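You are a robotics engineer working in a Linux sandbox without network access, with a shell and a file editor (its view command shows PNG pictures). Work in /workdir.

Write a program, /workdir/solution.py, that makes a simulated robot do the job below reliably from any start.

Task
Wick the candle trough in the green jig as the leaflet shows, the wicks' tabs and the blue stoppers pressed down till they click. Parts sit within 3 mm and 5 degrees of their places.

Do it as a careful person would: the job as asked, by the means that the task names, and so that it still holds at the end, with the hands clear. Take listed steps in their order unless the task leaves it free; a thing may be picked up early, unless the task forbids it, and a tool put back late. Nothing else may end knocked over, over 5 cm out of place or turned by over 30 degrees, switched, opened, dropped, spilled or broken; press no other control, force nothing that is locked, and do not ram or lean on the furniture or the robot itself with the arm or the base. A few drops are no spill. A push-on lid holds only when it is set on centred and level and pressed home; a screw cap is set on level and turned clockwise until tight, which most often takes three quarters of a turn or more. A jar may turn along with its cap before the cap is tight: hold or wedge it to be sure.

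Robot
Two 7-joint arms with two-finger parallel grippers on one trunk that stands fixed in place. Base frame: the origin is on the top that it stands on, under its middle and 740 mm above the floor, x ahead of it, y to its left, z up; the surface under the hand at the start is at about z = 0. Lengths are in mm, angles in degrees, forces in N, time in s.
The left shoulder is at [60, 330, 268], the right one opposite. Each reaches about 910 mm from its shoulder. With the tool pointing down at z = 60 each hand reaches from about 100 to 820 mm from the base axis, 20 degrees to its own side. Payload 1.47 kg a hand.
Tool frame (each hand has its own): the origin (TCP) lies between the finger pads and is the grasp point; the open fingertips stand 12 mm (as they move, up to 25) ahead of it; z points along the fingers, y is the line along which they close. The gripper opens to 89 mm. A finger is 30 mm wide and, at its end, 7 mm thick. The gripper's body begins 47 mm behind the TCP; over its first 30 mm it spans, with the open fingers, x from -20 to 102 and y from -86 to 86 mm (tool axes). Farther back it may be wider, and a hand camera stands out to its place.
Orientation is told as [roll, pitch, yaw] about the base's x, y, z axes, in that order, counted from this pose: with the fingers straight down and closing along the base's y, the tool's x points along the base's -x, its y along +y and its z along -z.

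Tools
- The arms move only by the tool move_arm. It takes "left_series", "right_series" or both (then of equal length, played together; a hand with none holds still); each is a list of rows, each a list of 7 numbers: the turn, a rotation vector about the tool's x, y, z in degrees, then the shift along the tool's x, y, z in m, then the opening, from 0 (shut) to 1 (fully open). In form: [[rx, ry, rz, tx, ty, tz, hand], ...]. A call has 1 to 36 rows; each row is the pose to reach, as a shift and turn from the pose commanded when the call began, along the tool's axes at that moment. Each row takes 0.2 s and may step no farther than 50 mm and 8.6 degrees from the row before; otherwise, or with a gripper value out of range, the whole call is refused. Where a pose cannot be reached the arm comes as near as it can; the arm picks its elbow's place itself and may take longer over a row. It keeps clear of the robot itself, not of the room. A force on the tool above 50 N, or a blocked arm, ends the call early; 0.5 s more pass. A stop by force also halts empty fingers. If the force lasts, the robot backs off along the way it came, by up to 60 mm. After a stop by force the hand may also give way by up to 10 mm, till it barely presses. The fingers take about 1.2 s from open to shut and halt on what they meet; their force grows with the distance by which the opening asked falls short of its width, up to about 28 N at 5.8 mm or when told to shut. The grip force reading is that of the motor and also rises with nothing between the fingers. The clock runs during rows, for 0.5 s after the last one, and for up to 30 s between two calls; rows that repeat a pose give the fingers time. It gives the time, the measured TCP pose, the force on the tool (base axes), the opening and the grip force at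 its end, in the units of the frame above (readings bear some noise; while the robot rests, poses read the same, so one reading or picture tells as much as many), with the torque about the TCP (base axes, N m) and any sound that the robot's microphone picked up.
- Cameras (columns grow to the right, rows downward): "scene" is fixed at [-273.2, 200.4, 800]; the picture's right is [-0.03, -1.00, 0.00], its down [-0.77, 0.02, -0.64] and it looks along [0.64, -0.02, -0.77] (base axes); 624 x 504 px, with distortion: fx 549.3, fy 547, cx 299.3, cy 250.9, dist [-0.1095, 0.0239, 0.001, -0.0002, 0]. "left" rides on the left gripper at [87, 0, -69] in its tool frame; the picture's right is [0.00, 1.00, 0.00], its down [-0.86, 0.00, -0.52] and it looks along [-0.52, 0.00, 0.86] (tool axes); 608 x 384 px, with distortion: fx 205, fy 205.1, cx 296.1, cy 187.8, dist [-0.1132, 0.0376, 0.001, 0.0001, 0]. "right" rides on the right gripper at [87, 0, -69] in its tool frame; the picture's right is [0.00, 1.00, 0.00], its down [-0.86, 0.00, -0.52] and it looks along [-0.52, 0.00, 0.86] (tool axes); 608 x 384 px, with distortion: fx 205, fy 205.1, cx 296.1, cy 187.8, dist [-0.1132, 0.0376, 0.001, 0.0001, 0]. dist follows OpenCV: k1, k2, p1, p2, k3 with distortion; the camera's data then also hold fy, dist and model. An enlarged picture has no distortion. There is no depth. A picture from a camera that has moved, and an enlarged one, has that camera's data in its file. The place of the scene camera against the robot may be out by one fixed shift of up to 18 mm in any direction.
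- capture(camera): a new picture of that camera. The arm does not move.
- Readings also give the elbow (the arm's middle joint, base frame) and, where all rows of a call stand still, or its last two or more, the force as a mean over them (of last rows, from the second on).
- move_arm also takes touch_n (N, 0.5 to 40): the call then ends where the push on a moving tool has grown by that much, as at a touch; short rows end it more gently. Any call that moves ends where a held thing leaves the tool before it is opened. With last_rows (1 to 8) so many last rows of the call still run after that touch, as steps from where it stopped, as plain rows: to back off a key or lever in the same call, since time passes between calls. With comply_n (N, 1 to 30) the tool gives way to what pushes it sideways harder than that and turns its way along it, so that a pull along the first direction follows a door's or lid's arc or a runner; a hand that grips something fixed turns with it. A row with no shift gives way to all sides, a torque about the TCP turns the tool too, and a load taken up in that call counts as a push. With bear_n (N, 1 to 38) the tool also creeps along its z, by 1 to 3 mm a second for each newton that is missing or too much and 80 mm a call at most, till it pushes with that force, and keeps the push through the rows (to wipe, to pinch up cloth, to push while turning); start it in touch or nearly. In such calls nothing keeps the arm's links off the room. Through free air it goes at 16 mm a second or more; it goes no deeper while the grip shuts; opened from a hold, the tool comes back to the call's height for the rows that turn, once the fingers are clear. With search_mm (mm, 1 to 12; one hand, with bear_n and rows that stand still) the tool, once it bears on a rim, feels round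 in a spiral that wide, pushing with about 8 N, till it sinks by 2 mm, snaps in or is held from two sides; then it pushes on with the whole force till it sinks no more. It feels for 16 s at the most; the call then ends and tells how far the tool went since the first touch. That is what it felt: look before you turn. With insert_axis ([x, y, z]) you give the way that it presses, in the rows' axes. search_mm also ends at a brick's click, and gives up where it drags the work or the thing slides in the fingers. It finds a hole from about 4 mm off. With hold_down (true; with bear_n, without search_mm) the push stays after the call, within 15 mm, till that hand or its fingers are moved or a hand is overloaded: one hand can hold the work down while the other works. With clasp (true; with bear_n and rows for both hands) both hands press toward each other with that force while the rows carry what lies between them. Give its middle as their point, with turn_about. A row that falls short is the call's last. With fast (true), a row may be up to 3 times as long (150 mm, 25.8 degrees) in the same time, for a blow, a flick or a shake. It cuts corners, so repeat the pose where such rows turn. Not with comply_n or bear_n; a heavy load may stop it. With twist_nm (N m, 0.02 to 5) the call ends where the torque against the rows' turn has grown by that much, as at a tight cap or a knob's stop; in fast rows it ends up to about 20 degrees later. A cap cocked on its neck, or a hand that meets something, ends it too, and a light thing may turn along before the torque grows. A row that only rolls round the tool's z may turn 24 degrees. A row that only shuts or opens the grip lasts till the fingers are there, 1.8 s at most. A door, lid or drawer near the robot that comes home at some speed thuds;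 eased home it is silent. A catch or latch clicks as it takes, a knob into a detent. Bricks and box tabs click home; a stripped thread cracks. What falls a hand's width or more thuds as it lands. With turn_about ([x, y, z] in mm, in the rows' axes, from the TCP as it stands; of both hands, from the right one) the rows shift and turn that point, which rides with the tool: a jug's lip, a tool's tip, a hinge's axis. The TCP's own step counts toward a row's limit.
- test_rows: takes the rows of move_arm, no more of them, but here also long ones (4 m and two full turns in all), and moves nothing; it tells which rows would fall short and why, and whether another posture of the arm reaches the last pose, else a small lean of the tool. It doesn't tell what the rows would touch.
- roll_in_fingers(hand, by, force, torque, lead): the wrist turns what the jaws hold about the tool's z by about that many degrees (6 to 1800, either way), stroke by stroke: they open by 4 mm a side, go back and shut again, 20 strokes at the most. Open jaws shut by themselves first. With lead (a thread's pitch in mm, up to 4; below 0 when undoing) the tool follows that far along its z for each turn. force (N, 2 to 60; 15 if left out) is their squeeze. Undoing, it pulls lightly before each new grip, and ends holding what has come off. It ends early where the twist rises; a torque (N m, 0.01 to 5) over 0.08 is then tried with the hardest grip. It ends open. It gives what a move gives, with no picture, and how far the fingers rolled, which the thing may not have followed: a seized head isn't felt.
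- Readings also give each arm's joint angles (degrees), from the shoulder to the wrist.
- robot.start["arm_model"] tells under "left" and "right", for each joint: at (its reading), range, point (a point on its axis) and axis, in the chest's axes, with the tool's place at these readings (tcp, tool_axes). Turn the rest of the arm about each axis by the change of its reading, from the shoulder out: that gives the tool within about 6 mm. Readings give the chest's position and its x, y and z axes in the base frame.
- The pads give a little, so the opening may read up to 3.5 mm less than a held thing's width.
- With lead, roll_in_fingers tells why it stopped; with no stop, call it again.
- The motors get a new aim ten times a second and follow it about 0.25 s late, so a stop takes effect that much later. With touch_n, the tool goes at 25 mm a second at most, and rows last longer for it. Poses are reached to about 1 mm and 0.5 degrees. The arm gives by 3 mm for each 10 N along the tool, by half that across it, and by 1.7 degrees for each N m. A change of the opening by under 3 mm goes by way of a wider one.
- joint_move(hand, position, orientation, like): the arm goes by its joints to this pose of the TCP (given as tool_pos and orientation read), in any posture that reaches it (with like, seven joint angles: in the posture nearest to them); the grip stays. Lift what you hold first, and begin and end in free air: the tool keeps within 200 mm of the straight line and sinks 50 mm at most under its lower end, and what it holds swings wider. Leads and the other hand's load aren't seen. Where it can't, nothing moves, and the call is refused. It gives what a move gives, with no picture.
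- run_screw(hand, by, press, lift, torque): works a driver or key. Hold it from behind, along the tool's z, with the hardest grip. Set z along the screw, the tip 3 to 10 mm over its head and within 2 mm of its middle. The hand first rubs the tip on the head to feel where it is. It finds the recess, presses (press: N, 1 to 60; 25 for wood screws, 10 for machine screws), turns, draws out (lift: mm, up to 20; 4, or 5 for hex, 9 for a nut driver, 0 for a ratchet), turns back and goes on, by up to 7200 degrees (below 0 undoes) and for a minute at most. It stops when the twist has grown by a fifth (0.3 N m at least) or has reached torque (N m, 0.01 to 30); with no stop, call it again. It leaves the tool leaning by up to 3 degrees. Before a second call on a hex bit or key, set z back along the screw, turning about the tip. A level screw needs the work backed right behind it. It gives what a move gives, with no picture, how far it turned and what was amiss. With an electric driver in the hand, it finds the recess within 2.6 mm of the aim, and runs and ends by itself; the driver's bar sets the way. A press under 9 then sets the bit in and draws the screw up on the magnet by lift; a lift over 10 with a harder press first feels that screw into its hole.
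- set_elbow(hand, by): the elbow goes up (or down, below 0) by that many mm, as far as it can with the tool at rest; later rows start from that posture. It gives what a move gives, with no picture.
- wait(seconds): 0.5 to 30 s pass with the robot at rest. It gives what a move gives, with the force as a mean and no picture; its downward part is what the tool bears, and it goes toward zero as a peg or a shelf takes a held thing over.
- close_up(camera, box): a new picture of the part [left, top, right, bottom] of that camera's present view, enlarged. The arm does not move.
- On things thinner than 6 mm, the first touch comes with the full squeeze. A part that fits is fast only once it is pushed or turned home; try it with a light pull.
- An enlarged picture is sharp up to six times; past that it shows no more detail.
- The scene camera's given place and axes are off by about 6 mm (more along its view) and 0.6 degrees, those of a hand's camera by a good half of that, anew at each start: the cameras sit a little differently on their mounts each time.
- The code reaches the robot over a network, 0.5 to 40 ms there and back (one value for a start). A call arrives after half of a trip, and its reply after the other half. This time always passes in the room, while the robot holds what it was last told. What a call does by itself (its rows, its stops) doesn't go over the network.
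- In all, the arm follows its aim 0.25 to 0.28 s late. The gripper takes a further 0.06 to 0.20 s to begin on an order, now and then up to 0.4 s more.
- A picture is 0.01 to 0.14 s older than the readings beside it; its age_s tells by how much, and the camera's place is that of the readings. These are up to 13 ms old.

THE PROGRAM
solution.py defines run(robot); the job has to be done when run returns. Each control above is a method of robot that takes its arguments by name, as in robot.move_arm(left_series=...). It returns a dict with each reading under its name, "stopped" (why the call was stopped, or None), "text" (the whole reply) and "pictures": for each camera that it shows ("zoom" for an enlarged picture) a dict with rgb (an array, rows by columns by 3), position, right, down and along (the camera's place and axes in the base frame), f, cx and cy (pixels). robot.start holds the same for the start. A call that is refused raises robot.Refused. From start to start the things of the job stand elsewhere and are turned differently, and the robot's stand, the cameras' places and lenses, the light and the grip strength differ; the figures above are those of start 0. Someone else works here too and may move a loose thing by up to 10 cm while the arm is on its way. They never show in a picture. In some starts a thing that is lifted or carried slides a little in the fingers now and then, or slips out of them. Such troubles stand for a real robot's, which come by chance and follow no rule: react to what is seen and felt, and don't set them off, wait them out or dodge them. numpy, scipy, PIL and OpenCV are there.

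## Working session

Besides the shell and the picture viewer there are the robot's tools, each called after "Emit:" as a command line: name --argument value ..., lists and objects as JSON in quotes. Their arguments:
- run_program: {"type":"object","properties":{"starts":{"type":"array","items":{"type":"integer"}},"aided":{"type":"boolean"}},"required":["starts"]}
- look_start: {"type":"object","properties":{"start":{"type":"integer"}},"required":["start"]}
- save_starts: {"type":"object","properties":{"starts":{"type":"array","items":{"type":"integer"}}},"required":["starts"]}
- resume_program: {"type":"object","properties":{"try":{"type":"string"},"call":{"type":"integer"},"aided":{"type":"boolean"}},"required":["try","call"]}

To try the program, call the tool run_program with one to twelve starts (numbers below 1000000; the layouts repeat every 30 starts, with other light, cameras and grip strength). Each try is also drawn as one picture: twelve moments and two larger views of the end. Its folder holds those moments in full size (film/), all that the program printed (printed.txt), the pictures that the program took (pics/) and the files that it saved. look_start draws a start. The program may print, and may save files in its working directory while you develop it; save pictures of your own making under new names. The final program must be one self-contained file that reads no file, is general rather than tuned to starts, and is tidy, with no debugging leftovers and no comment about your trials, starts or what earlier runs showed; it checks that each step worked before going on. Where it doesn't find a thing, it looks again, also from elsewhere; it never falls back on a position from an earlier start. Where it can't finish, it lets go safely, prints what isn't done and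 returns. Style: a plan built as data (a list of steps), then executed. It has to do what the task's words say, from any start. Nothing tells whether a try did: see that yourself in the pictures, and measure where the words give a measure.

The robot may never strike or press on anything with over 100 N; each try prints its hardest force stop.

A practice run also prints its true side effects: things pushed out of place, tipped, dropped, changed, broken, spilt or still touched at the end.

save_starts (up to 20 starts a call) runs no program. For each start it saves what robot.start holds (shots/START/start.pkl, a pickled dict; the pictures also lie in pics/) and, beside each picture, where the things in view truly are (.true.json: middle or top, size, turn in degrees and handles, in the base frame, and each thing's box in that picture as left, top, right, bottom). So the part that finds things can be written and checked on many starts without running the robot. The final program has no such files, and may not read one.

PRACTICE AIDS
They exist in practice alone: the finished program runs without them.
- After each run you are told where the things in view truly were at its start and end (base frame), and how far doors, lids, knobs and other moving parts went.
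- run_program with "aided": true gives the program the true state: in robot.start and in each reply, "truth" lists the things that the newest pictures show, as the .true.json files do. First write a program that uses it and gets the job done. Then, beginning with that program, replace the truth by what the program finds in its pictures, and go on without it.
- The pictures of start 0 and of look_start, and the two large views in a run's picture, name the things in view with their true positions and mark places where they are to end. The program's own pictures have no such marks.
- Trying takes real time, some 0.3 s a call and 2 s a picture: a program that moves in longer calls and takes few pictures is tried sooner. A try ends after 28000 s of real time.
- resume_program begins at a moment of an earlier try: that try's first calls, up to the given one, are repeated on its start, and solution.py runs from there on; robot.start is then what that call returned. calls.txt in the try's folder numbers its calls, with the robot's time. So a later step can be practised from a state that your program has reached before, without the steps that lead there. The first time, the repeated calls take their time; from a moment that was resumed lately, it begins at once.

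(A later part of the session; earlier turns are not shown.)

Emit:
run_program --starts '[102,92,103,43,77,93,94,95,96,98,99,101]' --aided true

```text
start 102: the program ran to its end; ended at 755 s after 513 calls; force stops 0; side effects: none; picture: runs/038_start102/film.png
truly, at the start (base frame, mm): candle trough middle [539.0, 353.0, 23.0], turned -132.0 degrees; centring bar middle [456.0, 510.0, 16.0], turned -143.0 degrees; trough wick middle [255.0, -95.0, 51.0], turned -164.0 degrees; wick stopper middle [68.0, 162.0, 18.0], turned -164.0 degrees; trough wick middle [212.0, -107.0, 51.0], turned -164.0 degrees; wick stopper middle [25.0, 151.0, 18.0], turned -164.0 degrees; trough wick middle [168.0, -120.0, 51.0], turned -164.0 degrees; wick stopper middle [-19.0, 140.0, 18.0], turned -164.0 degrees; leaflet middle [564.0, 102.0, 133.0], turned -128.0 degrees; wick holder middle [212.0, -107.0, 7.0], turned -164.0 degrees; bar rest middle [449.0, 520.0, 6.0], turned -143.0 degrees
truly, at the end (base frame, mm): candle trough middle [327.0, 203.0, 35.0], turned -135.0 degrees; centring bar middle [327.0, 203.0, 62.0], turned -135.0 degrees; trough wick middle [288.0, 165.0, 62.0], turned 34.0 degrees; wick stopper middle [289.0, 164.0, 70.0], turned 168.0 degrees; trough wick middle [327.0, 203.0, 62.0], turned -105.0 degrees; wick stopper middle [327.0, 203.0, 70.0], turned -179.0 degrees; trough wick middle [366.0, 242.0, 62.0], turned -105.0 degrees; wick stopper middle [366.0, 242.0, 70.0], turned -81.0 degrees; leaflet middle [564.0, 102.0, 133.0], turned -128.0 degrees; stopper holder middle [25.0, 151.0, 7.0], turned -166.0 degrees; wick holder middle [211.0, -107.0, 7.0], turned -164.0 degrees
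the wick left the fingers; trying again
the wick left the fingers; trying again
the bar left the fingers; trying again
The trough is wicked.
real time 728

start 92: the program ran to its end; ended at 403 s after 283 calls; force stops 0; side effects: none; picture: runs/038_start92/film.png
truly, at the start (base frame, mm): candle trough middle [576.0, 392.0, 23.0], turned -155.0 degrees; centring bar middle [434.0, 446.0, 16.0], turned -136.0 degrees; trough wick middle [268.0, 47.0, 51.0], turned -141.0 degrees; wick stopper middle [134.0, 235.0, 18.0], turned -107.0 degrees; trough wick middle [234.0, 19.0, 51.0], turned -141.0 degrees; wick stopper middle [119.0, 193.0, 18.0], turned -107.0 degrees; trough wick middle [199.0, -10.0, 51.0], turned -141.0 degrees; wick stopper middle [105.0, 150.0, 18.0], turned -107.0 degrees; leaflet middle [554.0, -8.0, 133.0], turned -145.0 degrees; bar rest middle [425.0, 455.0, 6.0], turned -136.0 degrees; wick holder middle [234.0, 19.0, 7.0], turned -141.0 degrees
truly, at the end (base frame, mm): candle trough middle [328.0, 204.0, 35.0], turned -135.0 degrees; centring bar middle [328.0, 203.0, 62.0], turned -135.0 degrees; trough wick middle [268.0, 47.0, 51.0], turned -141.0 degrees; wick stopper middle [134.0, 235.0, 18.0], turned -107.0 degrees; trough wick middle [234.0, 19.0, 51.0], turned -141.0 degrees; wick stopper middle [119.0, 193.0, 18.0], turned -107.0 degrees; wick stopper middle [105.0, 150.0, 18.0], turned -107.0 degrees; stopper holder middle [119.0, 193.0, 7.0], turned -109.0 degrees; wick holder middle [234.0, 19.0, 7.0], turned -141.0 degrees; leaflet middle [554.0, -8.0, 133.0], turned -145.0 degrees; bar rest middle [425.0, 455.0, 6.0], turned -136.0 degrees
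DROPPED trough; trying again
found trough [579.47 390.6    1.89] y-149.8 l0.0
DROPPED trough; trying again
found trough [574.88 391.96   1.65] y-144.7 l0.1
DROPPED bar; trying again
found bar [436.48 445.75  12.56] y-140.4 l0.1
DROPPED bar; trying again
found bar [445.15 438.41  12.98] y-143.3 l0.0
DROPPED bar; trying again
found bar [445.87 440.49  12.8 ] y40.7 l0.0
The trough is wicked.
real time 439

start 103: the program ran to its end; ended at 587 s after 388 calls; force stops 0; side effects: none; picture: runs/038_start103/film.png
truly, at the start (base frame, mm): candle trough middle [111.0, 80.0, 23.0], turned -61.0 degrees; centring bar middle [10.0, -139.0, 16.0], turned -41.0 degrees; trough wick middle [518.0, -329.0, 51.0], turned -53.0 degrees; wick stopper middle [415.0, -383.0, 18.0], turned -53.0 degrees; trough wick middle [544.0, -365.0, 51.0], turned -53.0 degrees; wick stopper middle [440.0, -420.0, 18.0], turned -53.0 degrees; trough wick middle [571.0, -401.0, 51.0], turned -53.0 degrees; wick stopper middle [466.0, -457.0, 18.0], turned -53.0 degrees; stopper holder middle [440.0, -420.0, 7.0], turned -55.0 degrees; leaflet middle [489.0, -36.0, 133.0], turned -32.0 degrees; wick holder middle [544.0, -365.0, 7.0], turned -53.0 degrees
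truly, at the end (base frame, mm): candle trough middle [292.0, -167.0, 35.0], turned -45.0 degrees; centring bar middle [292.0, -168.0, 62.0], turned -45.0 degrees; trough wick middle [518.0, -329.0, 51.0], turned -53.0 degrees; wick stopper middle [415.0, -383.0, 18.0], turned -53.0 degrees; trough wick middle [544.0, -365.0, 51.0], turned -53.0 degrees; wick stopper middle [440.0, -420.0, 18.0], turned -53.0 degrees; trough wick middle [571.0, -401.0, 51.0], turned -53.0 degrees; wick stopper middle [466.0, -457.0, 18.0], turned -53.0 degrees; leaflet middle [489.0, -36.0, 133.0], turned -32.0 degrees; bar rest middle [-1.0, -147.0, 6.0], turned -42.0 degrees; stopper holder middle [440.0, -420.0, 7.0], turned -55.0 degrees; wick holder middle [544.0, -365.0, 7.0], turned -53.0 degrees
DROPPED trough; trying again
found trough [117.82  75.16   0.82] y-60.0 l0.3
DROPPED trough; trying again
found trough [117.34  70.96   1.06] y-68.0 l0.2
the bar left the fingers; trying again
found bar [   6.98 -140.88   12.68] y147.8 l0.1
DROPPED bar; trying again
found bar [  11.54 -115.86    8.06] y-14.0 l3.7
DROPPED bar; trying again
found bar [   7.37 -106.59    8.92] y-13.3 l3.8
DROPPED bar; trying again
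found bar [  -5.08 -118.44    3.71] y-158.3 l1.5
the bar left the fingers; trying again
found bar [  -5.59 -125.3     4.43] y-166.7 l1.6
The trough is wicked.
real time 636

start 43: the program ran to its end; ended at 886 s after 587 calls; force stops 0; side effects: none; picture: runs/038_start43/film.png
truly, at the start (base frame, mm): candle trough middle [111.0, 80.0, 23.0], turned -61.0 degrees; centring bar middle [10.0, -139.0, 16.0], turned -41.0 degrees; trough wick middle [518.0, -329.0, 51.0], turned -53.0 degrees; wick stopper middle [415.0, -383.0, 18.0], turned -53.0 degrees; trough wick middle [544.0, -365.0, 51.0], turned -53.0 degrees; wick stopper middle [440.0, -420.0, 18.0], turned -53.0 degrees; trough wick middle [571.0, -401.0, 51.0], turned -53.0 degrees; wick stopper middle [466.0, -457.0, 18.0], turned -53.0 degrees; leaflet middle [489.0, -36.0, 133.0], turned -32.0 degrees; stopper holder middle [440.0, -420.0, 7.0], turned -55.0 degrees; wick holder middle [544.0, -365.0, 7.0], turned -53.0 degrees
truly, at the end (base frame, mm): candle trough middle [292.0, -168.0, 35.0], turned 135.0 degrees; centring bar middle [292.0, -168.0, 62.0], turned -45.0 degrees; trough wick middle [292.0, -168.0, 62.0], turned -15.0 degrees; wick stopper middle [253.0, -129.0, 70.0], turned 10.0 degrees; trough wick middle [254.0, -129.0, 62.0], turned -124.0 degrees; wick stopper middle [292.0, -168.0, 70.0], turned -20.0 degrees; trough wick middle [331.0, -207.0, 62.0], turned -15.0 degrees; wick stopper middle [331.0, -207.0, 70.0], turned 8.0 degrees; leaflet middle [489.0, -36.0, 133.0], turned -32.0 degrees; stopper holder middle [441.0, -420.0, 7.0], turned -55.0 degrees; bar rest middle [2.0, -149.0, 6.0], turned -41.0 degrees; wick holder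 middle [544.0, -364.0, 7.0], turned -53.0 degrees
the wick left the fingers; trying again
the wick left the fingers; trying again
the wick left the fingers; trying again
The trough is wicked.
real time 833

start 77: the program ran to its end; ended at 832 s after 520 calls; force stops 0; side effects: none; picture: runs/038_start77/film.png
truly, at the start (base frame, mm): candle trough middle [339.0, 321.0, 23.0], turned -79.0 degrees; centring bar middle [185.0, 419.0, 16.0], turned -93.0 degrees; trough wick middle [214.0, -141.0, 51.0], turned -55.0 degrees; wick stopper middle [37.0, -110.0, 18.0], turned -72.0 degrees; trough wick middle [240.0, -178.0, 51.0], turned -55.0 degrees; wick stopper middle [49.0, -153.0, 18.0], turned -72.0 degrees; trough wick middle [266.0, -214.0, 51.0], turned -55.0 degrees; wick stopper middle [62.0, -197.0, 18.0], turned -72.0 degrees; leaflet middle [516.0, 49.0, 133.0], turned -86.0 degrees; wick holder middle [240.0, -178.0, 7.0], turned -55.0 degrees
truly, at the end (base frame, mm): candle trough middle [188.0, 75.0, 35.0], turned -90.0 degrees; centring bar middle [188.0, 75.0, 62.0], turned 90.0 degrees; trough wick middle [188.0, 75.0, 62.0], turned -120.0 degrees; wick stopper middle [188.0, 20.0, 70.0], turned -53.0 degrees; trough wick middle [187.0, 20.0, 62.0], turned -65.0 degrees; wick stopper middle [188.0, 75.0, 70.0], turned 6.0 degrees; trough wick middle [188.0, 130.0, 62.0], turned -30.0 degrees; wick stopper middle [188.0, 130.0, 70.0], turned -99.0 degrees; wick holder middle [238.0, -178.0, 7.0], turned -54.0 degrees; stopper holder middle [50.0, -152.0, 7.0], turned -74.0 degrees; leaflet middle [516.0, 49.0, 133.0], turned -86.0 degrees; bar rest middle [172.0, 420.0, 6.0], turned -93.0 degrees
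DROPPED wick; trying again
the wick is not where it was; trying again
DROPPED stopper; trying again
The trough is wicked.
real time 843

start 93: the program ran to its end; ended at 218 s after 146 calls; force stops 0; side effects: none; picture: runs/038_start93/film.png
truly, at the start (base frame, mm): candle trough middle [620.0, 303.0, 23.0], turned -112.0 degrees; centring bar middle [472.0, 490.0, 16.0], turned -144.0 degrees; trough wick middle [184.0, 15.0, 51.0], turned -136.0 degrees; wick stopper middle [163.0, 131.0, 18.0], turned -155.0 degrees; trough wick middle [152.0, -17.0, 51.0], turned -136.0 degrees; trough wick middle [120.0, -48.0, 51.0], turned -136.0 degrees; leaflet middle [459.0, -23.0, 133.0], turned -122.0 degrees; bar rest middle [464.0, 500.0, 6.0], turned -144.0 degrees
truly, at the end (base frame, mm): candle trough middle [327.0, 203.0, 35.0], turned -135.0 degrees; centring bar middle [328.0, 203.0, 62.0], turned -135.0 degrees; trough wick middle [184.0, 15.0, 51.0], turned -136.0 degrees; wick stopper middle [163.0, 131.0, 18.0], turned -155.0 degrees; trough wick middle [152.0, -16.0, 51.0], turned -136.0 degrees; wick stopper middle [121.0, 113.0, 18.0], turned -155.0 degrees; trough wick middle [366.0, 242.0, 62.0], turned -75.0 degrees; wick stopper middle [80.0, 96.0, 18.0], turned -155.0 degrees; leaflet middle [459.0, -23.0, 133.0], turned -122.0 degrees; stopper holder middle [121.0, 113.0, 7.0], turned -157.0 degrees; wick holder middle [152.0, -16.0, 7.0], turned -136.0 degrees; bar rest middle [464.0, 500.0, 6.0], turned -144.0 degrees
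The trough is wicked.
real time 263

start 94: the program ran to its end; ended at 405 s after 296 calls; force stops 0; side effects: none; picture: runs/038_start94/film.png
truly, at the start (base frame, mm): candle trough middle [556.0, 303.0, 23.0], turned -110.0 degrees; centring bar middle [336.0, 450.0, 16.0], turned -121.0 degrees; trough wick middle [246.0, 45.0, 51.0], turned -159.0 degrees; wick stopper middle [123.0, 202.0, 18.0], turned -104.0 degrees; trough wick middle [204.0, 29.0, 51.0], turned -159.0 degrees; wick stopper middle [111.0, 159.0, 18.0], turned -104.0 degrees; trough wick middle [162.0, 13.0, 51.0], turned -159.0 degrees; wick stopper middle [99.0, 116.0, 18.0], turned -104.0 degrees; leaflet middle [520.0, -28.0, 133.0], turned -143.0 degrees; bar rest middle [325.0, 457.0, 6.0], turned -121.0 degrees; wick holder middle [204.0, 29.0, 7.0], turned -159.0 degrees
truly, at the end (base frame, mm): candle trough middle [327.0, 204.0, 35.0], turned -135.0 degrees; centring bar middle [328.0, 204.0, 62.0], turned -135.0 degrees; trough wick middle [246.0, 45.0, 51.0], turned -159.0 degrees; wick stopper middle [123.0, 202.0, 18.0], turned -104.0 degrees; trough wick middle [204.0, 29.0, 51.0], turned -159.0 degrees; wick stopper middle [111.0, 159.0, 18.0], turned -104.0 degrees; trough wick middle [366.0, 243.0, 62.0], turned -105.0 degrees; wick stopper middle [99.0, 116.0, 18.0], turned -104.0 degrees; wick holder middle [204.0, 29.0, 7.0], turned -159.0 degrees; stopper holder middle [111.0, 159.0, 7.0], turned -106.0 degrees; bar rest middle [325.0, 457.0, 6.0], turned -121.0 degrees; leaflet middle [520.0, -28.0, 133.0], turned -143.0 degrees
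the trough does not go in; trying again
The trough is wicked.
real time 446

start 95: the program ran to its end; ended at 356 s after 257 calls; force stops 0; side effects: none; picture: runs/038_start95/film.png
truly, at the start (base frame, mm): candle trough middle [606.0, 388.0, 23.0], turned -150.0 degrees; centring bar middle [354.0, 448.0, 16.0], turned -136.0 degrees; trough wick middle [255.0, 25.0, 51.0], turned -124.0 degrees; wick stopper middle [148.0, 216.0, 18.0], turned -112.0 degrees; trough wick middle [231.0, -12.0, 51.0], turned -124.0 degrees; wick stopper middle [130.0, 175.0, 18.0], turned -112.0 degrees; trough wick middle [206.0, -50.0, 51.0], turned -124.0 degrees; wick stopper middle [112.0, 134.0, 18.0], turned -112.0 degrees; leaflet middle [610.0, 29.0, 133.0], turned -132.0 degrees; bar rest middle [345.0, 458.0, 6.0], turned -136.0 degrees; wick holder middle [231.0, -12.0, 7.0], turned -124.0 degrees; stopper holder middle [130.0, 175.0, 7.0], turned -114.0 degrees
truly, at the end (base frame, mm): candle trough middle [328.0, 203.0, 35.0], turned -135.0 degrees; centring bar middle [328.0, 203.0, 62.0], turned -135.0 degrees; trough wick middle [255.0, 25.0, 51.0], turned -124.0 degrees; wick stopper middle [148.0, 216.0, 18.0], turned -112.0 degrees; trough wick middle [230.0, -12.0, 51.0], turned -124.0 degrees; wick stopper middle [130.0, 175.0, 18.0], turned -112.0 degrees; trough wick middle [367.0, 242.0, 62.0], turned -75.0 degrees; wick stopper middle [112.0, 134.0, 18.0], turned -112.0 degrees; stopper holder middle [130.0, 175.0, 7.0], turned -114.0 degrees; wick holder middle [230.0, -12.0, 7.0], turned -124.0 degrees; bar rest middle [345.0, 458.0, 6.0], turned -136.0 degrees; leaflet middle [610.0, 29.0, 133.0], turned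 -132.0 degrees
the trough does not go in; trying again
The trough is wicked.
real time 404

start 96: the program ran to its end; ended at 521 s after 377 calls; force stops 0; side effects: none; picture: runs/038_start96/film.png
truly, at the start (base frame, mm): candle trough middle [590.0, 341.0, 23.0], turned -115.0 degrees; centring bar middle [378.0, 487.0, 16.0], turned -103.0 degrees; trough wick middle [214.0, 41.0, 51.0], turned -114.0 degrees; wick stopper middle [151.0, 177.0, 18.0], turned -164.0 degrees; trough wick middle [195.0, -1.0, 51.0], turned -114.0 degrees; trough wick middle [177.0, -42.0, 51.0], turned -114.0 degrees; leaflet middle [491.0, -43.0, 133.0], turned -147.0 degrees; bar rest middle [365.0, 490.0, 6.0], turned -103.0 degrees; wick holder middle [195.0, -1.0, 7.0], turned -114.0 degrees
truly, at the end (base frame, mm): candle trough middle [328.0, 202.0, 35.0], turned -135.0 degrees; centring bar middle [328.0, 203.0, 62.0], turned -135.0 degrees; trough wick middle [214.0, 41.0, 51.0], turned -114.0 degrees; wick stopper middle [151.0, 177.0, 18.0], turned -164.0 degrees; trough wick middle [195.0, 0.0, 51.0], turned -114.0 degrees; wick stopper middle [107.0, 166.0, 18.0], turned -164.0 degrees; trough wick middle [289.0, 164.0, 62.0], turned -75.0 degrees; wick stopper middle [64.0, 155.0, 18.0], turned -164.0 degrees; leaflet middle [491.0, -43.0, 133.0], turned -147.0 degrees; stopper holder middle [107.0, 166.0, 7.0], turned -166.0 degrees; wick holder middle [195.0, 0.0, 7.0], turned -114.0 degrees; bar rest middle [365.0, 490.0, 6.0], turned -103.0 degrees
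the trough does not go in; trying again
the trough is not where it was; trying again
the trough does not go in; trying again
The trough is wicked.
real time 541

start 98: the program ran to its end; ended at 326 s after 240 calls; force stops 0; side effects: none; picture: runs/038_start98/film.png
truly, at the start (base frame, mm): candle trough middle [633.0, 340.0, 23.0], turned -111.0 degrees; centring bar middle [475.0, 478.0, 16.0], turned -123.0 degrees; trough wick middle [205.0, -33.0, 51.0], turned -165.0 degrees; wick stopper middle [139.0, 170.0, 18.0], turned -161.0 degrees; trough wick middle [162.0, -45.0, 51.0], turned -165.0 degrees; wick stopper middle [96.0, 157.0, 18.0], turned -161.0 degrees; trough wick middle [118.0, -56.0, 51.0], turned -165.0 degrees; wick stopper middle [53.0, 144.0, 18.0], turned -161.0 degrees; leaflet middle [621.0, 57.0, 133.0], turned -134.0 degrees; stopper holder middle [96.0, 157.0, 7.0], turned -163.0 degrees
truly, at the end (base frame, mm): candle trough middle [328.0, 204.0, 35.0], turned -135.0 degrees; centring bar middle [328.0, 203.0, 62.0], turned -135.0 degrees; trough wick middle [205.0, -34.0, 51.0], turned -165.0 degrees; wick stopper middle [139.0, 170.0, 18.0], turned -161.0 degrees; trough wick middle [366.0, 243.0, 62.0], turned -165.0 degrees; wick stopper middle [96.0, 157.0, 18.0], turned -161.0 degrees; trough wick middle [73.0, -79.0, 10.0], turned -66.0 degrees; wick stopper middle [53.0, 144.0, 18.0], turned -161.0 degrees; leaflet middle [621.0, 57.0, 133.0], turned -134.0 degrees; stopper holder middle [96.0, 157.0, 7.0], turned -163.0 degrees; bar rest middle [464.0, 485.0, 6.0], turned -123.0 degrees; wick holder middle [162.0, -45.0, 7.0], turned -165.0 degrees
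the wick left the fingers; trying again
The trough is wicked.
real time 360

start 99: the program ran to its end; ended at 364 s after 256 calls; force stops 0; side effects: none; picture: runs/038_start99/film.png
truly, at the start (base frame, mm): candle trough middle [518.0, 281.0, 23.0], turned -128.0 degrees; centring bar middle [365.0, 459.0, 16.0], turned -152.0 degrees; trough wick middle [246.0, 41.0, 51.0], turned -161.0 degrees; wick stopper middle [169.0, 163.0, 18.0], turned -144.0 degrees; trough wick middle [203.0, 26.0, 51.0], turned -161.0 degrees; wick stopper middle [132.0, 138.0, 18.0], turned -144.0 degrees; trough wick middle [161.0, 11.0, 51.0], turned -161.0 degrees; wick stopper middle [94.0, 113.0, 18.0], turned -144.0 degrees; leaflet middle [524.0, -28.0, 133.0], turned -140.0 degrees; bar rest middle [359.0, 470.0, 6.0], turned -152.0 degrees; wick holder middle [203.0, 26.0, 7.0], turned -161.0 degrees
truly, at the end (base frame, mm): candle trough middle [327.0, 202.0, 40.0], turned -135.0 degrees; centring bar middle [365.0, 459.0, 16.0], turned -152.0 degrees; trough wick middle [246.0, 41.0, 51.0], turned -161.0 degrees; wick stopper middle [169.0, 163.0, 18.0], turned -144.0 degrees; trough wick middle [203.0, 26.0, 51.0], turned -161.0 degrees; wick stopper middle [132.0, 138.0, 18.0], turned -144.0 degrees; wick stopper middle [94.0, 113.0, 18.0], turned -144.0 degrees; wick holder middle [203.0, 26.0, 7.0], turned -161.0 degrees; stopper holder middle [132.0, 138.0, 7.0], turned -146.0 degrees; leaflet middle [524.0, -28.0, 133.0], turned -140.0 degrees; bar rest middle [359.0, 470.0, 6.0], turned -152.0 degrees
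DROPPED trough; trying again
found trough [511.06 275.59   1.65] y-121.1 l0.8
DROPPED trough; trying again
found trough [541.33 252.41   8.37] y45.7 l0.3
the trough does not sit right; trying again
found trough [327.64 202.02  17.27] y-135.6 l0.6
the trough is not where it was; trying again
Stopped, as search limit. Not done: trough, bar
real time 398

start 101: the program ran to its end; ended at 405 s after 291 calls; force stops 0; side effects: none; picture: runs/038_start101/film.png
truly, at the start (base frame, mm): candle trough middle [537.0, 310.0, 23.0], turned -146.0 degrees; centring bar middle [353.0, 418.0, 16.0], turned -142.0 degrees; trough wick middle [237.0, -48.0, 51.0], turned -131.0 degrees; wick stopper middle [169.0, 131.0, 18.0], turned -99.0 degrees; trough wick middle [207.0, -81.0, 51.0], turned -131.0 degrees; wick stopper middle [160.0, 87.0, 18.0], turned -99.0 degrees; trough wick middle [177.0, -115.0, 51.0], turned -131.0 degrees; wick stopper middle [151.0, 43.0, 18.0], turned -99.0 degrees; bar rest middle [344.0, 428.0, 6.0], turned -142.0 degrees; leaflet middle [593.0, 56.0, 133.0], turned -137.0 degrees; wick holder middle [207.0, -81.0, 7.0], turned -131.0 degrees; stopper holder middle [160.0, 87.0, 7.0], turned -102.0 degrees
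truly, at the end (base frame, mm): candle trough middle [327.0, 203.0, 35.0], turned -135.0 degrees; centring bar middle [328.0, 202.0, 62.0], turned -135.0 degrees; trough wick middle [237.0, -48.0, 51.0], turned -131.0 degrees; wick stopper middle [169.0, 131.0, 18.0], turned -99.0 degrees; trough wick middle [207.0, -81.0, 51.0], turned -131.0 degrees; wick stopper middle [160.0, 87.0, 18.0], turned -99.0 degrees; trough wick middle [177.0, -115.0, 51.0], turned -131.0 degrees; wick stopper middle [151.0, 43.0, 18.0], turned -99.0 degrees; stopper holder middle [160.0, 87.0, 7.0], turned -102.0 degrees; bar rest middle [344.0, 428.0, 6.0], turned -142.0 degrees; leaflet middle [593.0, 56.0, 133.0], turned -137.0 degrees; wick holder middle [207.0, -81.0, 7.0], turned -131.0 degrees
DROPPED trough; trying again
found trough [536.26 318.53   0.5 ] y-140.8 l0.5
DROPPED trough; trying again
found trough [533.63 322.8    1.25] y-142.1 l0.1
DROPPED bar; trying again
found bar [347.17 425.61  12.81] y46.1 l0.1
DROPPED bar; trying again
found bar [345.7  431.39  12.56] y-133.8 l0.0
DROPPED bar; trying again
found bar [346.   434.71  12.88] y59.2 l0.0
The trough is wicked.
real time 443
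```

```bash
cd /workdir; grep -n -m1 "STEP trough" runs/038_start94/log.txt; awk '/STEP trough/{f=1} f' runs/038_start94/log.txt | grep -v joint | head -52 | cut -c1-150
```

```text
5:  47 ## STEP trough loose ('left', np.float64(0.0), np.float64(0.0), np.float64(-10.0), np.float64(6.0)) lean 0
  47 ## STEP trough loose ('left', np.float64(0.0), np.float64(0.0), np.float64(-10.0), np.float64(6.0)) lean 0
  58 13 move_ l t29 [290.4, 471.0, 441.6] [ 0 45  0] F [0.6, -0.3, 0.1] w 88.6 n1   
  96   fit002 jig q0.95 [327.29 203.06   0.  ] y45.2 l0.0 d [ 3.29 -0.94  0.  ] CAL [ 1.45 -0.09 -2.06] [-0.    0.11 -0.17]
  97 34 move_ l t61 [336.4, 139.6, 210.4] [  0  15 -80] F [0.0, -0.4, 0.3] w 21.6 n1   
 101   fit003 trough q0.88 [ 2.71 -1.2   0.  ] y-109.9 l0.0 d [ 2.71 -1.2   0.  ] 
 102 39 move_ l t67 [589.5, 318.5, 83.1] [   0    0 -110] F [0.6, -0.5, -0.4] w 21.6 n7   
 105   fit004 trough q0.71 [1.16 2.3  0.  ] y-109.8 l0.0 d [1.16 2.3  0.  ] 
 106 42 move_ l t71 [591.4, 319.8, 44.8] [   0    0 -110] F [-0.8, -0.7, 0.0] w 21.6 n6 touch 4  
 109   fit005 trough q0.54 [-1.53  0.9   0.  ] y-111.7 l0.0 d [-1.53  0.9   0.  ] 
 110 45 move_ l t74 [591.5, 319.8, 44.9] [   0    0 -110] F [1.1, -0.9, -0.1] w 4.3 n1   
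 113 46 move_ l t76 [591.8, 320.7, 144.2] [   0    0 -110] F [-0.1, 0.3, -2.5] w 4.3 n8   
 115   fit006 trough q0.59 [-29.66  27.82 -27.03] y178.2 l0.2 d [-0.4   1.41  0.02] 
 115   fit007 trough q0.69 [-32.47  27.59 -21.04] y178.3 l4.8 d [-3.21  1.18  6.  ] 
 115 ## slid? trough [-3.21  1.18  6.  ] q0.69
 122   fit008 trough q0.61 [-30.8   27.5  -23.58] y178.5 l0.1 d [-0.16 -0.16 -0.04] 
 122   fit009 trough q0.61 [-30.38  27.64 -25.22] y178.6 l0.8 d [ 0.27 -0.03 -1.69] 
 122 ## slid? trough [ 0.27 -0.03 -1.69] q0.61
 125 54 move_ l t86 [367.5, 204.9, 113.3] [   0    4 -133] F [-0.2, 1.6, -3.2] w 4.3 n7 touch 8  
 126 55 move_ l t87 [366.2, 205.1, 112.1] [   0    4 -133] F [0.5, -0.5, -3.2] w 4.3 n1   
 127 56 move_ l t88 [367.7, 205.1, 112.5] [   0    4 -133] F [0.7, -0.1, -2.9] w 4.3 n1   
 127 57 move_ l t88 [367.6, 206.0, 112.7] [   0    4 -133] F [0.2, 0.8, -2.7] w 4.3 n1   
 128 58 move_ l t89 [367.6, 205.9, 112.8] [   0    4 -133] F [0.1, -0.7, -3.1] w 4.3 n1   
 129 59 move_ l t90 [367.6, 205.9, 112.8] [   0    4 -133] F [-0.3, -0.2, -1.5] w 4.3 n1   
 129 60 move_ l t91 [368.7, 205.1, 113.0] [   0    4 -133] F [0.1, 0.7, -2.2] w 4.3 n1   
 130 61 move_ l t91 [367.1, 205.5, 113.2] [   0    4 -133] F [0.3, -1.1, -1.9] w 4.3 n1   
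 131 62 move_ l t92 [368.0, 205.3, 113.4] [   0    4 -133] F [0.7, 0.4, -2.6] w 4.3 n1   
 133 63 move_ l t96 [367.8, 204.7, 90.3] [   0    4 -133] F [-1.6, -1.5, -2.5] w 4.3 n24 touch 8 STOP stopped in row 14 (left hand): the force 
 135 64 move_ l t98 [366.7, 206.5, 170.0] [   0    4 -134] F [-0.6, 0.4, -2.7] w 4.3 n7   
 138   fit010 trough q0.55 [-32.28  27.82 -24.81] y178.7 l0.1 d [-1.56  0.22  0.03] 
 140   fit011 trough q0.64 [-28.38  27.35 -27.76] y178.9 l6.2 d [ 2.35 -0.25 -2.92] 
 140 ## slid? trough [ 2.35 -0.25 -2.92] q0.64
 142 67 move_ l t103 [368.5, 207.3, 113.8] [   0   -2 -134] F [-0.4, -0.4, -3.3] w 4.3 n7 touch 8  
 144 68 move_ l t104 [368.5, 207.3, 113.9] [   0   -2 -134] F [0.5, -1.4, -2.8] w 4.3 n1   
 144 69 move_ l t104 [368.5, 207.3, 113.9] [   0   -2 -134] F [0.1, 0.3, -2.5] w 4.3 n1   
 145 70 move_ l t105 [369.6, 207.5, 113.1] [   0   -2 -134] F [0.2, 0.4, -3.2] w 4.3 n1   
 145 71 move_ l t106 [368.4, 207.6, 113.2] [   0   -2 -134] F [-0.2, 0.4, -2.5] w 4.3 n1   
 146 72 move_ l t106 [369.5, 207.4, 113.5] [   0   -2 -134] F [0.2, 0.4, -2.0] w 4.3 n1   
 147 73 move_ l t107 [369.5, 207.4, 115.2] [   0   -2 -134] F [0.6, 0.1, -3.9] w 4.3 n1   
 147 74 move_ l t108 [368.8, 206.3, 114.3] [   0   -2 -134] F [0.0, 0.5, -3.3] w 4.3 n1   
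 148 75 move_ l t109 [368.7, 207.2, 114.4] [   0   -2 -134] F [1.1, -0.4, -2.7] w 4.3 n1   
 150 76 move_ l t112 [369.1, 208.1, 94.7] [   0   -2 -134] F [-0.9, -1.0, -2.7] w 4.3 n24 touch 8 STOP stopped in row 13 (left hand): the force 
 152 77 move_ l t114 [369.3, 207.1, 169.8] [   0   -2 -134] F [0.1, 0.2, -2.0] w 4.3 n7   
 155   fit012 trough q0.40 [-31.55  27.7  -24.66] y179.0 l0.3 d [-0.39  0.39 -0.02] 
 155   fit013 trough q0.67 [-28.53  27.42 -29.32] y179.0 l6.0 d [ 2.64  0.12 -4.68] 
 155 ## slid? trough [ 2.64  0.12 -4.68] q0.67
 158 80 move_ l t119 [371.7, 210.3, 114.0] [   0   -8 -134] F [0.7, 0.6, -2.9] w 4.3 n6 touch 8  
 159 81 move_ l t120 [371.6, 210.2, 114.1] [   0   -8 -134] F [0.6, 0.5, -2.7] w 4.3 n1   
 159 82 move_ l t120 [371.7, 209.2, 114.3] [   0   -8 -134] F [-0.1, 0.0, -3.0] w 4.3 n1   
 160 83 move_ l t121 [371.6, 209.1, 113.3] [   0   -8 -134] F [-0.2, 0.2, -2.3] w 4.3 n1   
 161 84 move_ l t122 [371.7, 209.1, 113.5] [   0   -8 -134] F [-0.3, -0.6, -3.0] w 4.3 n1   
 161 85 move_ l t122 [371.7, 209.1, 113.5] [   0   -8 -134] F [0.1, -0.3, -2.7] w 4.3 n1   
 162 86 move_ l t123 [371.7, 209.1, 113.5] [   0   -8 -134] F [0.1, 0.6, -2.1] w 4.3 n1   
```

```bash
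cd /workdir && awk '/found trough/{n++} n>=2' runs/038_start99/log.txt | grep -v joint | head -70 | cut -c1-150
```

```text
 194 ## found trough [541.33 252.41   8.37] y45.7 l0.3
 194 ## STEP trough loose ('left', np.float64(3.0), np.float64(0.0), np.float64(-10.0), np.float64(5.0)) lean 0
 200 97 move_ l t148 [496.5, 301.4, 181.7] [  0 -12 -67] F [0.0, 1.0, -0.6] w 83.6 n1   
 203   fit014 trough q0.56 [ 4.71 -5.82  0.  ] y-134.3 l0.3 d [ 4.71 -5.82  0.  ] 
 204 102 move_ l t153 [525.3, 226.1, 90.8] [   0   15 -134] F [-0.9, 0.9, -0.6] w 83.6 n7   
 207   fit015 trough q0.50 [-0.31 -0.72  0.  ] y-134.5 l0.3 d [-0.31 -0.72  0.  ] 
 208 105 move_ l t158 [525.0, 224.4, 46.7] [   0   15 -134] F [-0.5, 0.0, -0.3] w 83.6 n6 touch 4  
 210   fit016 trough q0.50 [-0.62 -1.39  0.  ] y-134.5 l0.3 d [-0.62 -1.39  0.  ] 
 212 108 move_ l t162 [524.8, 224.8, 47.2] [   0   15 -134] F [0.5, 0.8, -0.9] w 45.7 n1   
 214 109 move_ l t164 [524.4, 224.6, 147.6] [   0   15 -134] F [-1.1, -0.4, -2.4] w 45.7 n8   
 217   fit017 trough q0.51 [ 24.2    4.22 -21.71] y-179.8 l0.2 d [ 0.79  4.22 -0.16] 
 218   fit018 trough q0.64 [ 23.47  -0.31 -37.94] y-179.9 l0.7 d [  0.06  -0.31 -16.39] 
 218 ## slid? trough [  0.06  -0.31 -16.39] q0.64
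 224   fit019 trough q0.64 [ 26.79  -0.33 -37.62] y-179.6 l0.2 d [ 2.87 -0.17  0.03] 
 225   fit020 trough q0.63 [ 24.67  -0.41 -38.49] y-179.6 l0.8 d [ 0.74 -0.25 -0.83] 
 225 ## slid? trough [ 0.74 -0.25 -0.83] q0.63
 228 117 move_ l t174 [306.6, 183.5, 126.0] [   0   15 -135] F [-0.9, -0.3, -3.0] w 45.7 n7 touch 8  
 228 118 move_ l t174 [306.4, 182.3, 126.4] [   0   15 -135] F [0.2, 0.3, -2.9] w 45.7 n1   
 229 119 move_ l t175 [306.1, 182.6, 125.5] [   0   15 -135] F [0.5, -0.4, -2.0] w 45.7 n1   
 230 120 move_ l t176 [306.2, 182.6, 125.6] [   0   15 -135] F [-0.7, 0.1, -3.1] w 45.7 n1   
 230 121 move_ l t177 [306.7, 183.7, 125.7] [   0   15 -135] F [0.1, 0.6, -1.4] w 45.7 n1   
 231 122 move_ l t178 [306.8, 183.5, 125.9] [   0   15 -135] F [0.1, -0.2, -2.9] w 45.7 n1   
 232 123 move_ l t178 [306.3, 182.6, 126.0] [   0   15 -135] F [-0.4, 0.5, -2.5] w 45.7 n1   
 232 124 move_ l t179 [306.4, 182.7, 126.0] [   0   15 -135] F [-0.1, -0.1, -2.9] w 45.7 n1   
 235 125 move_ l t183 [306.1, 182.6, 101.1] [   0   15 -135] F [-1.6, -1.8, -2.4] w 45.7 n24 touch 8 STOP stopped in row 16 (left hand): the force 
 237 126 move_ l t185 [306.9, 183.5, 181.9] [   0   15 -135] F [0.3, 0.0, -1.9] w 45.7 n8   
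 239   fit021 trough q0.82 [ 28.21  -0.5  -38.6 ] y-179.6 l0.5 d [ 4.02 -0.01  0.19] 
 239   fit022 trough q0.63 [ 25.    -0.5  -38.27] y-179.6 l0.9 d [ 0.8  -0.02  0.52] 
 239 ## slid? trough [ 0.8  -0.02  0.52] q0.63
 242 129 move_ l t190 [304.2, 180.7, 124.9] [   0   15 -135] F [-0.1, 0.8, -2.2] w 45.7 n7 touch 8  
 243 130 move_ l t191 [304.4, 180.5, 125.3] [   0   15 -135] F [-0.2, 0.0, -1.8] w 45.7 n1   
 244 131 move_ l t192 [304.4, 180.5, 125.3] [   0   15 -135] F [-1.2, 0.4, -2.4] w 45.7 n1   
 244 132 move_ l t192 [303.3, 180.8, 125.5] [   0   15 -135] F [0.3, 0.0, -2.6] w 45.7 n1   
 245 133 move_ l t193 [303.8, 179.6, 125.4] [   0   15 -135] F [-0.3, 0.2, -2.9] w 45.7 n1   
 247 134 move_ l t194 [304.3, 180.7, 125.7] [   0   15 -135] F [0.5, 0.5, -3.0] w 45.7 n1   
 247 135 move_ l t195 [304.2, 180.7, 125.6] [   0   15 -135] F [0.5, -0.1, -2.9] w 45.7 n1   
 248 136 move_ l t195 [302.8, 180.0, 125.6] [   0   15 -135] F [0.6, -0.1, -2.6] w 45.7 n1   
 249 137 move_ l t196 [304.0, 180.1, 125.8] [   0   15 -135] F [0.4, 0.3, -2.5] w 45.7 n1   
 253 138 move_ l t202 [303.2, 180.6, 78.8] [   0   15 -135] F [0.7, 0.8, -2.8] w 45.7 n24 touch 8  
 254 139 move_ l t202 [304.3, 180.4, 79.4] [   0   15 -135] F [0.6, 0.7, -2.8] w 45.7 n1   
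 254 140 move_ l t203 [304.0, 179.7, 79.7] [   0   15 -135] F [0.9, 1.0, -2.5] w 45.7 n1   
 255 141 move_ l t204 [304.1, 179.7, 79.9] [   0   15 -135] F [0.0, -0.1, -2.5] w 45.7 n1   
 256 142 move_ l t204 [303.4, 181.1, 80.2] [   0   15 -135] F [-0.2, -1.0, -2.9] w 45.7 n1   
 256 143 move_ l t205 [303.5, 180.9, 80.3] [   0   15 -135] F [0.2, 0.0, -2.4] w 45.7 n1   
 257 144 move_ l t206 [304.3, 179.8, 80.2] [   0   15 -135] F [-0.5, 0.0, -1.2] w 45.7 n1   
 257 145 move_ l t207 [304.2, 180.0, 80.1] [   0   15 -135] F [-0.7, -0.5, -1.7] w 45.7 n1   
 258 146 move_ l t207 [303.2, 181.1, 80.2] [   0   15 -135] F [-0.2, 0.5, -2.6] w 45.7 n1   
 261 147 move_ l t212 [304.0, 180.8, 61.0] [   0   15 -135] F [-0.7, 0.5, -2.2] w 45.7 n19 touch 8  
 262 148 move_ l t212 [304.0, 180.8, 61.2] [   0   15 -135] F [0.2, 0.1, -3.1] w 45.7 n1   
 263 149 move_ l t213 [304.0, 180.8, 61.1] [   0   15 -135] F [-0.1, 0.0, -2.9] w 45.7 n1   
 263 150 move_ l t214 [303.6, 180.2, 62.3] [   0   15 -135] F [1.3, 1.0, -3.3] w 45.7 n1   
 264 151 move_ l t215 [303.6, 180.2, 62.3] [   0   15 -135] F [1.8, 1.8, -3.2] w 45.7 n1   
 264 152 move_ l t215 [303.6, 180.2, 62.3] [   0   15 -135] F [1.5, 2.5, -2.8] w 45.7 n1   
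 265 153 move_ l t216 [303.6, 180.2, 62.3] [   0   15 -135] F [2.6, 1.0, -2.2] w 45.7 n1   
 266 154 move_ l t217 [303.6, 180.2, 62.4] [   0   15 -135] F [0.5, 1.5, -3.3] w 45.7 n1   
 266 155 move_ l t218 [303.7, 180.2, 61.7] [   0   15 -135] F [0.1, -0.4, -2.8] w 45.7 n1   
 267 156 move_ l t219 [303.7, 180.2, 61.7] [   0   15 -135] F [-0.2, 0.6, -0.5] w 70.0 n1   
 268 157 move_ l t221 [304.7, 180.5, 182.4] [   0   15 -135] F [0.7, 0.1, -0.8] w 70.0 n9   
 277   fit023 trough q0.55 [329.35 199.99   9.92] y-134.9 l2.9 d [ 1.99 -2.88 -2.08] 
 277 ## the trough does not sit right; trying again
 277 164 move_ l t230 [329.2, 213.8, 223.9] [   0  -12 -100] F [0.3, -0.5, -0.4] w 88.8 n1   
 292 ## look_round h177 [327.36 202.87   0.  ] 110 4
 294   fit024 trough q0.39 [326.89 205.04  17.95] y44.7 l0.2 d [-1.11  1.04 11.95] 
 295   fit025 trough q0.13 [260.86 120.03  16.36] y55.7 l0.5 d [-11.14   0.03  10.36] 
 316 ## look_round h190 [327.36 202.87   0.  ] 200 4
 319   fit026 trough q0.56 [327.64 202.02  17.27] y44.4 l0.6 d [ 7.64 10.02 11.27] 
 319 ## found trough [327.64 202.02  17.27] y-135.6 l0.6
 319 ## STEP trough loose ('right', np.float64(0.0), np.float64(0.0), np.float64(-10.0), np.float64(4.0)) lean 0
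 324 193 move_ r t277 [234.8, -237.5, 619.7] [ 21 -15 -30] F [0.1, 0.7, -0.2] w 88.5 n1   
 349   fit027 jig q0.92 [327.41 202.61   0.  ] y45.0 l0.0 d [ 0.05 -0.26  0.  ] CAL [-1.46  1.51  4.45] [0.12 0.07 0.13]
```

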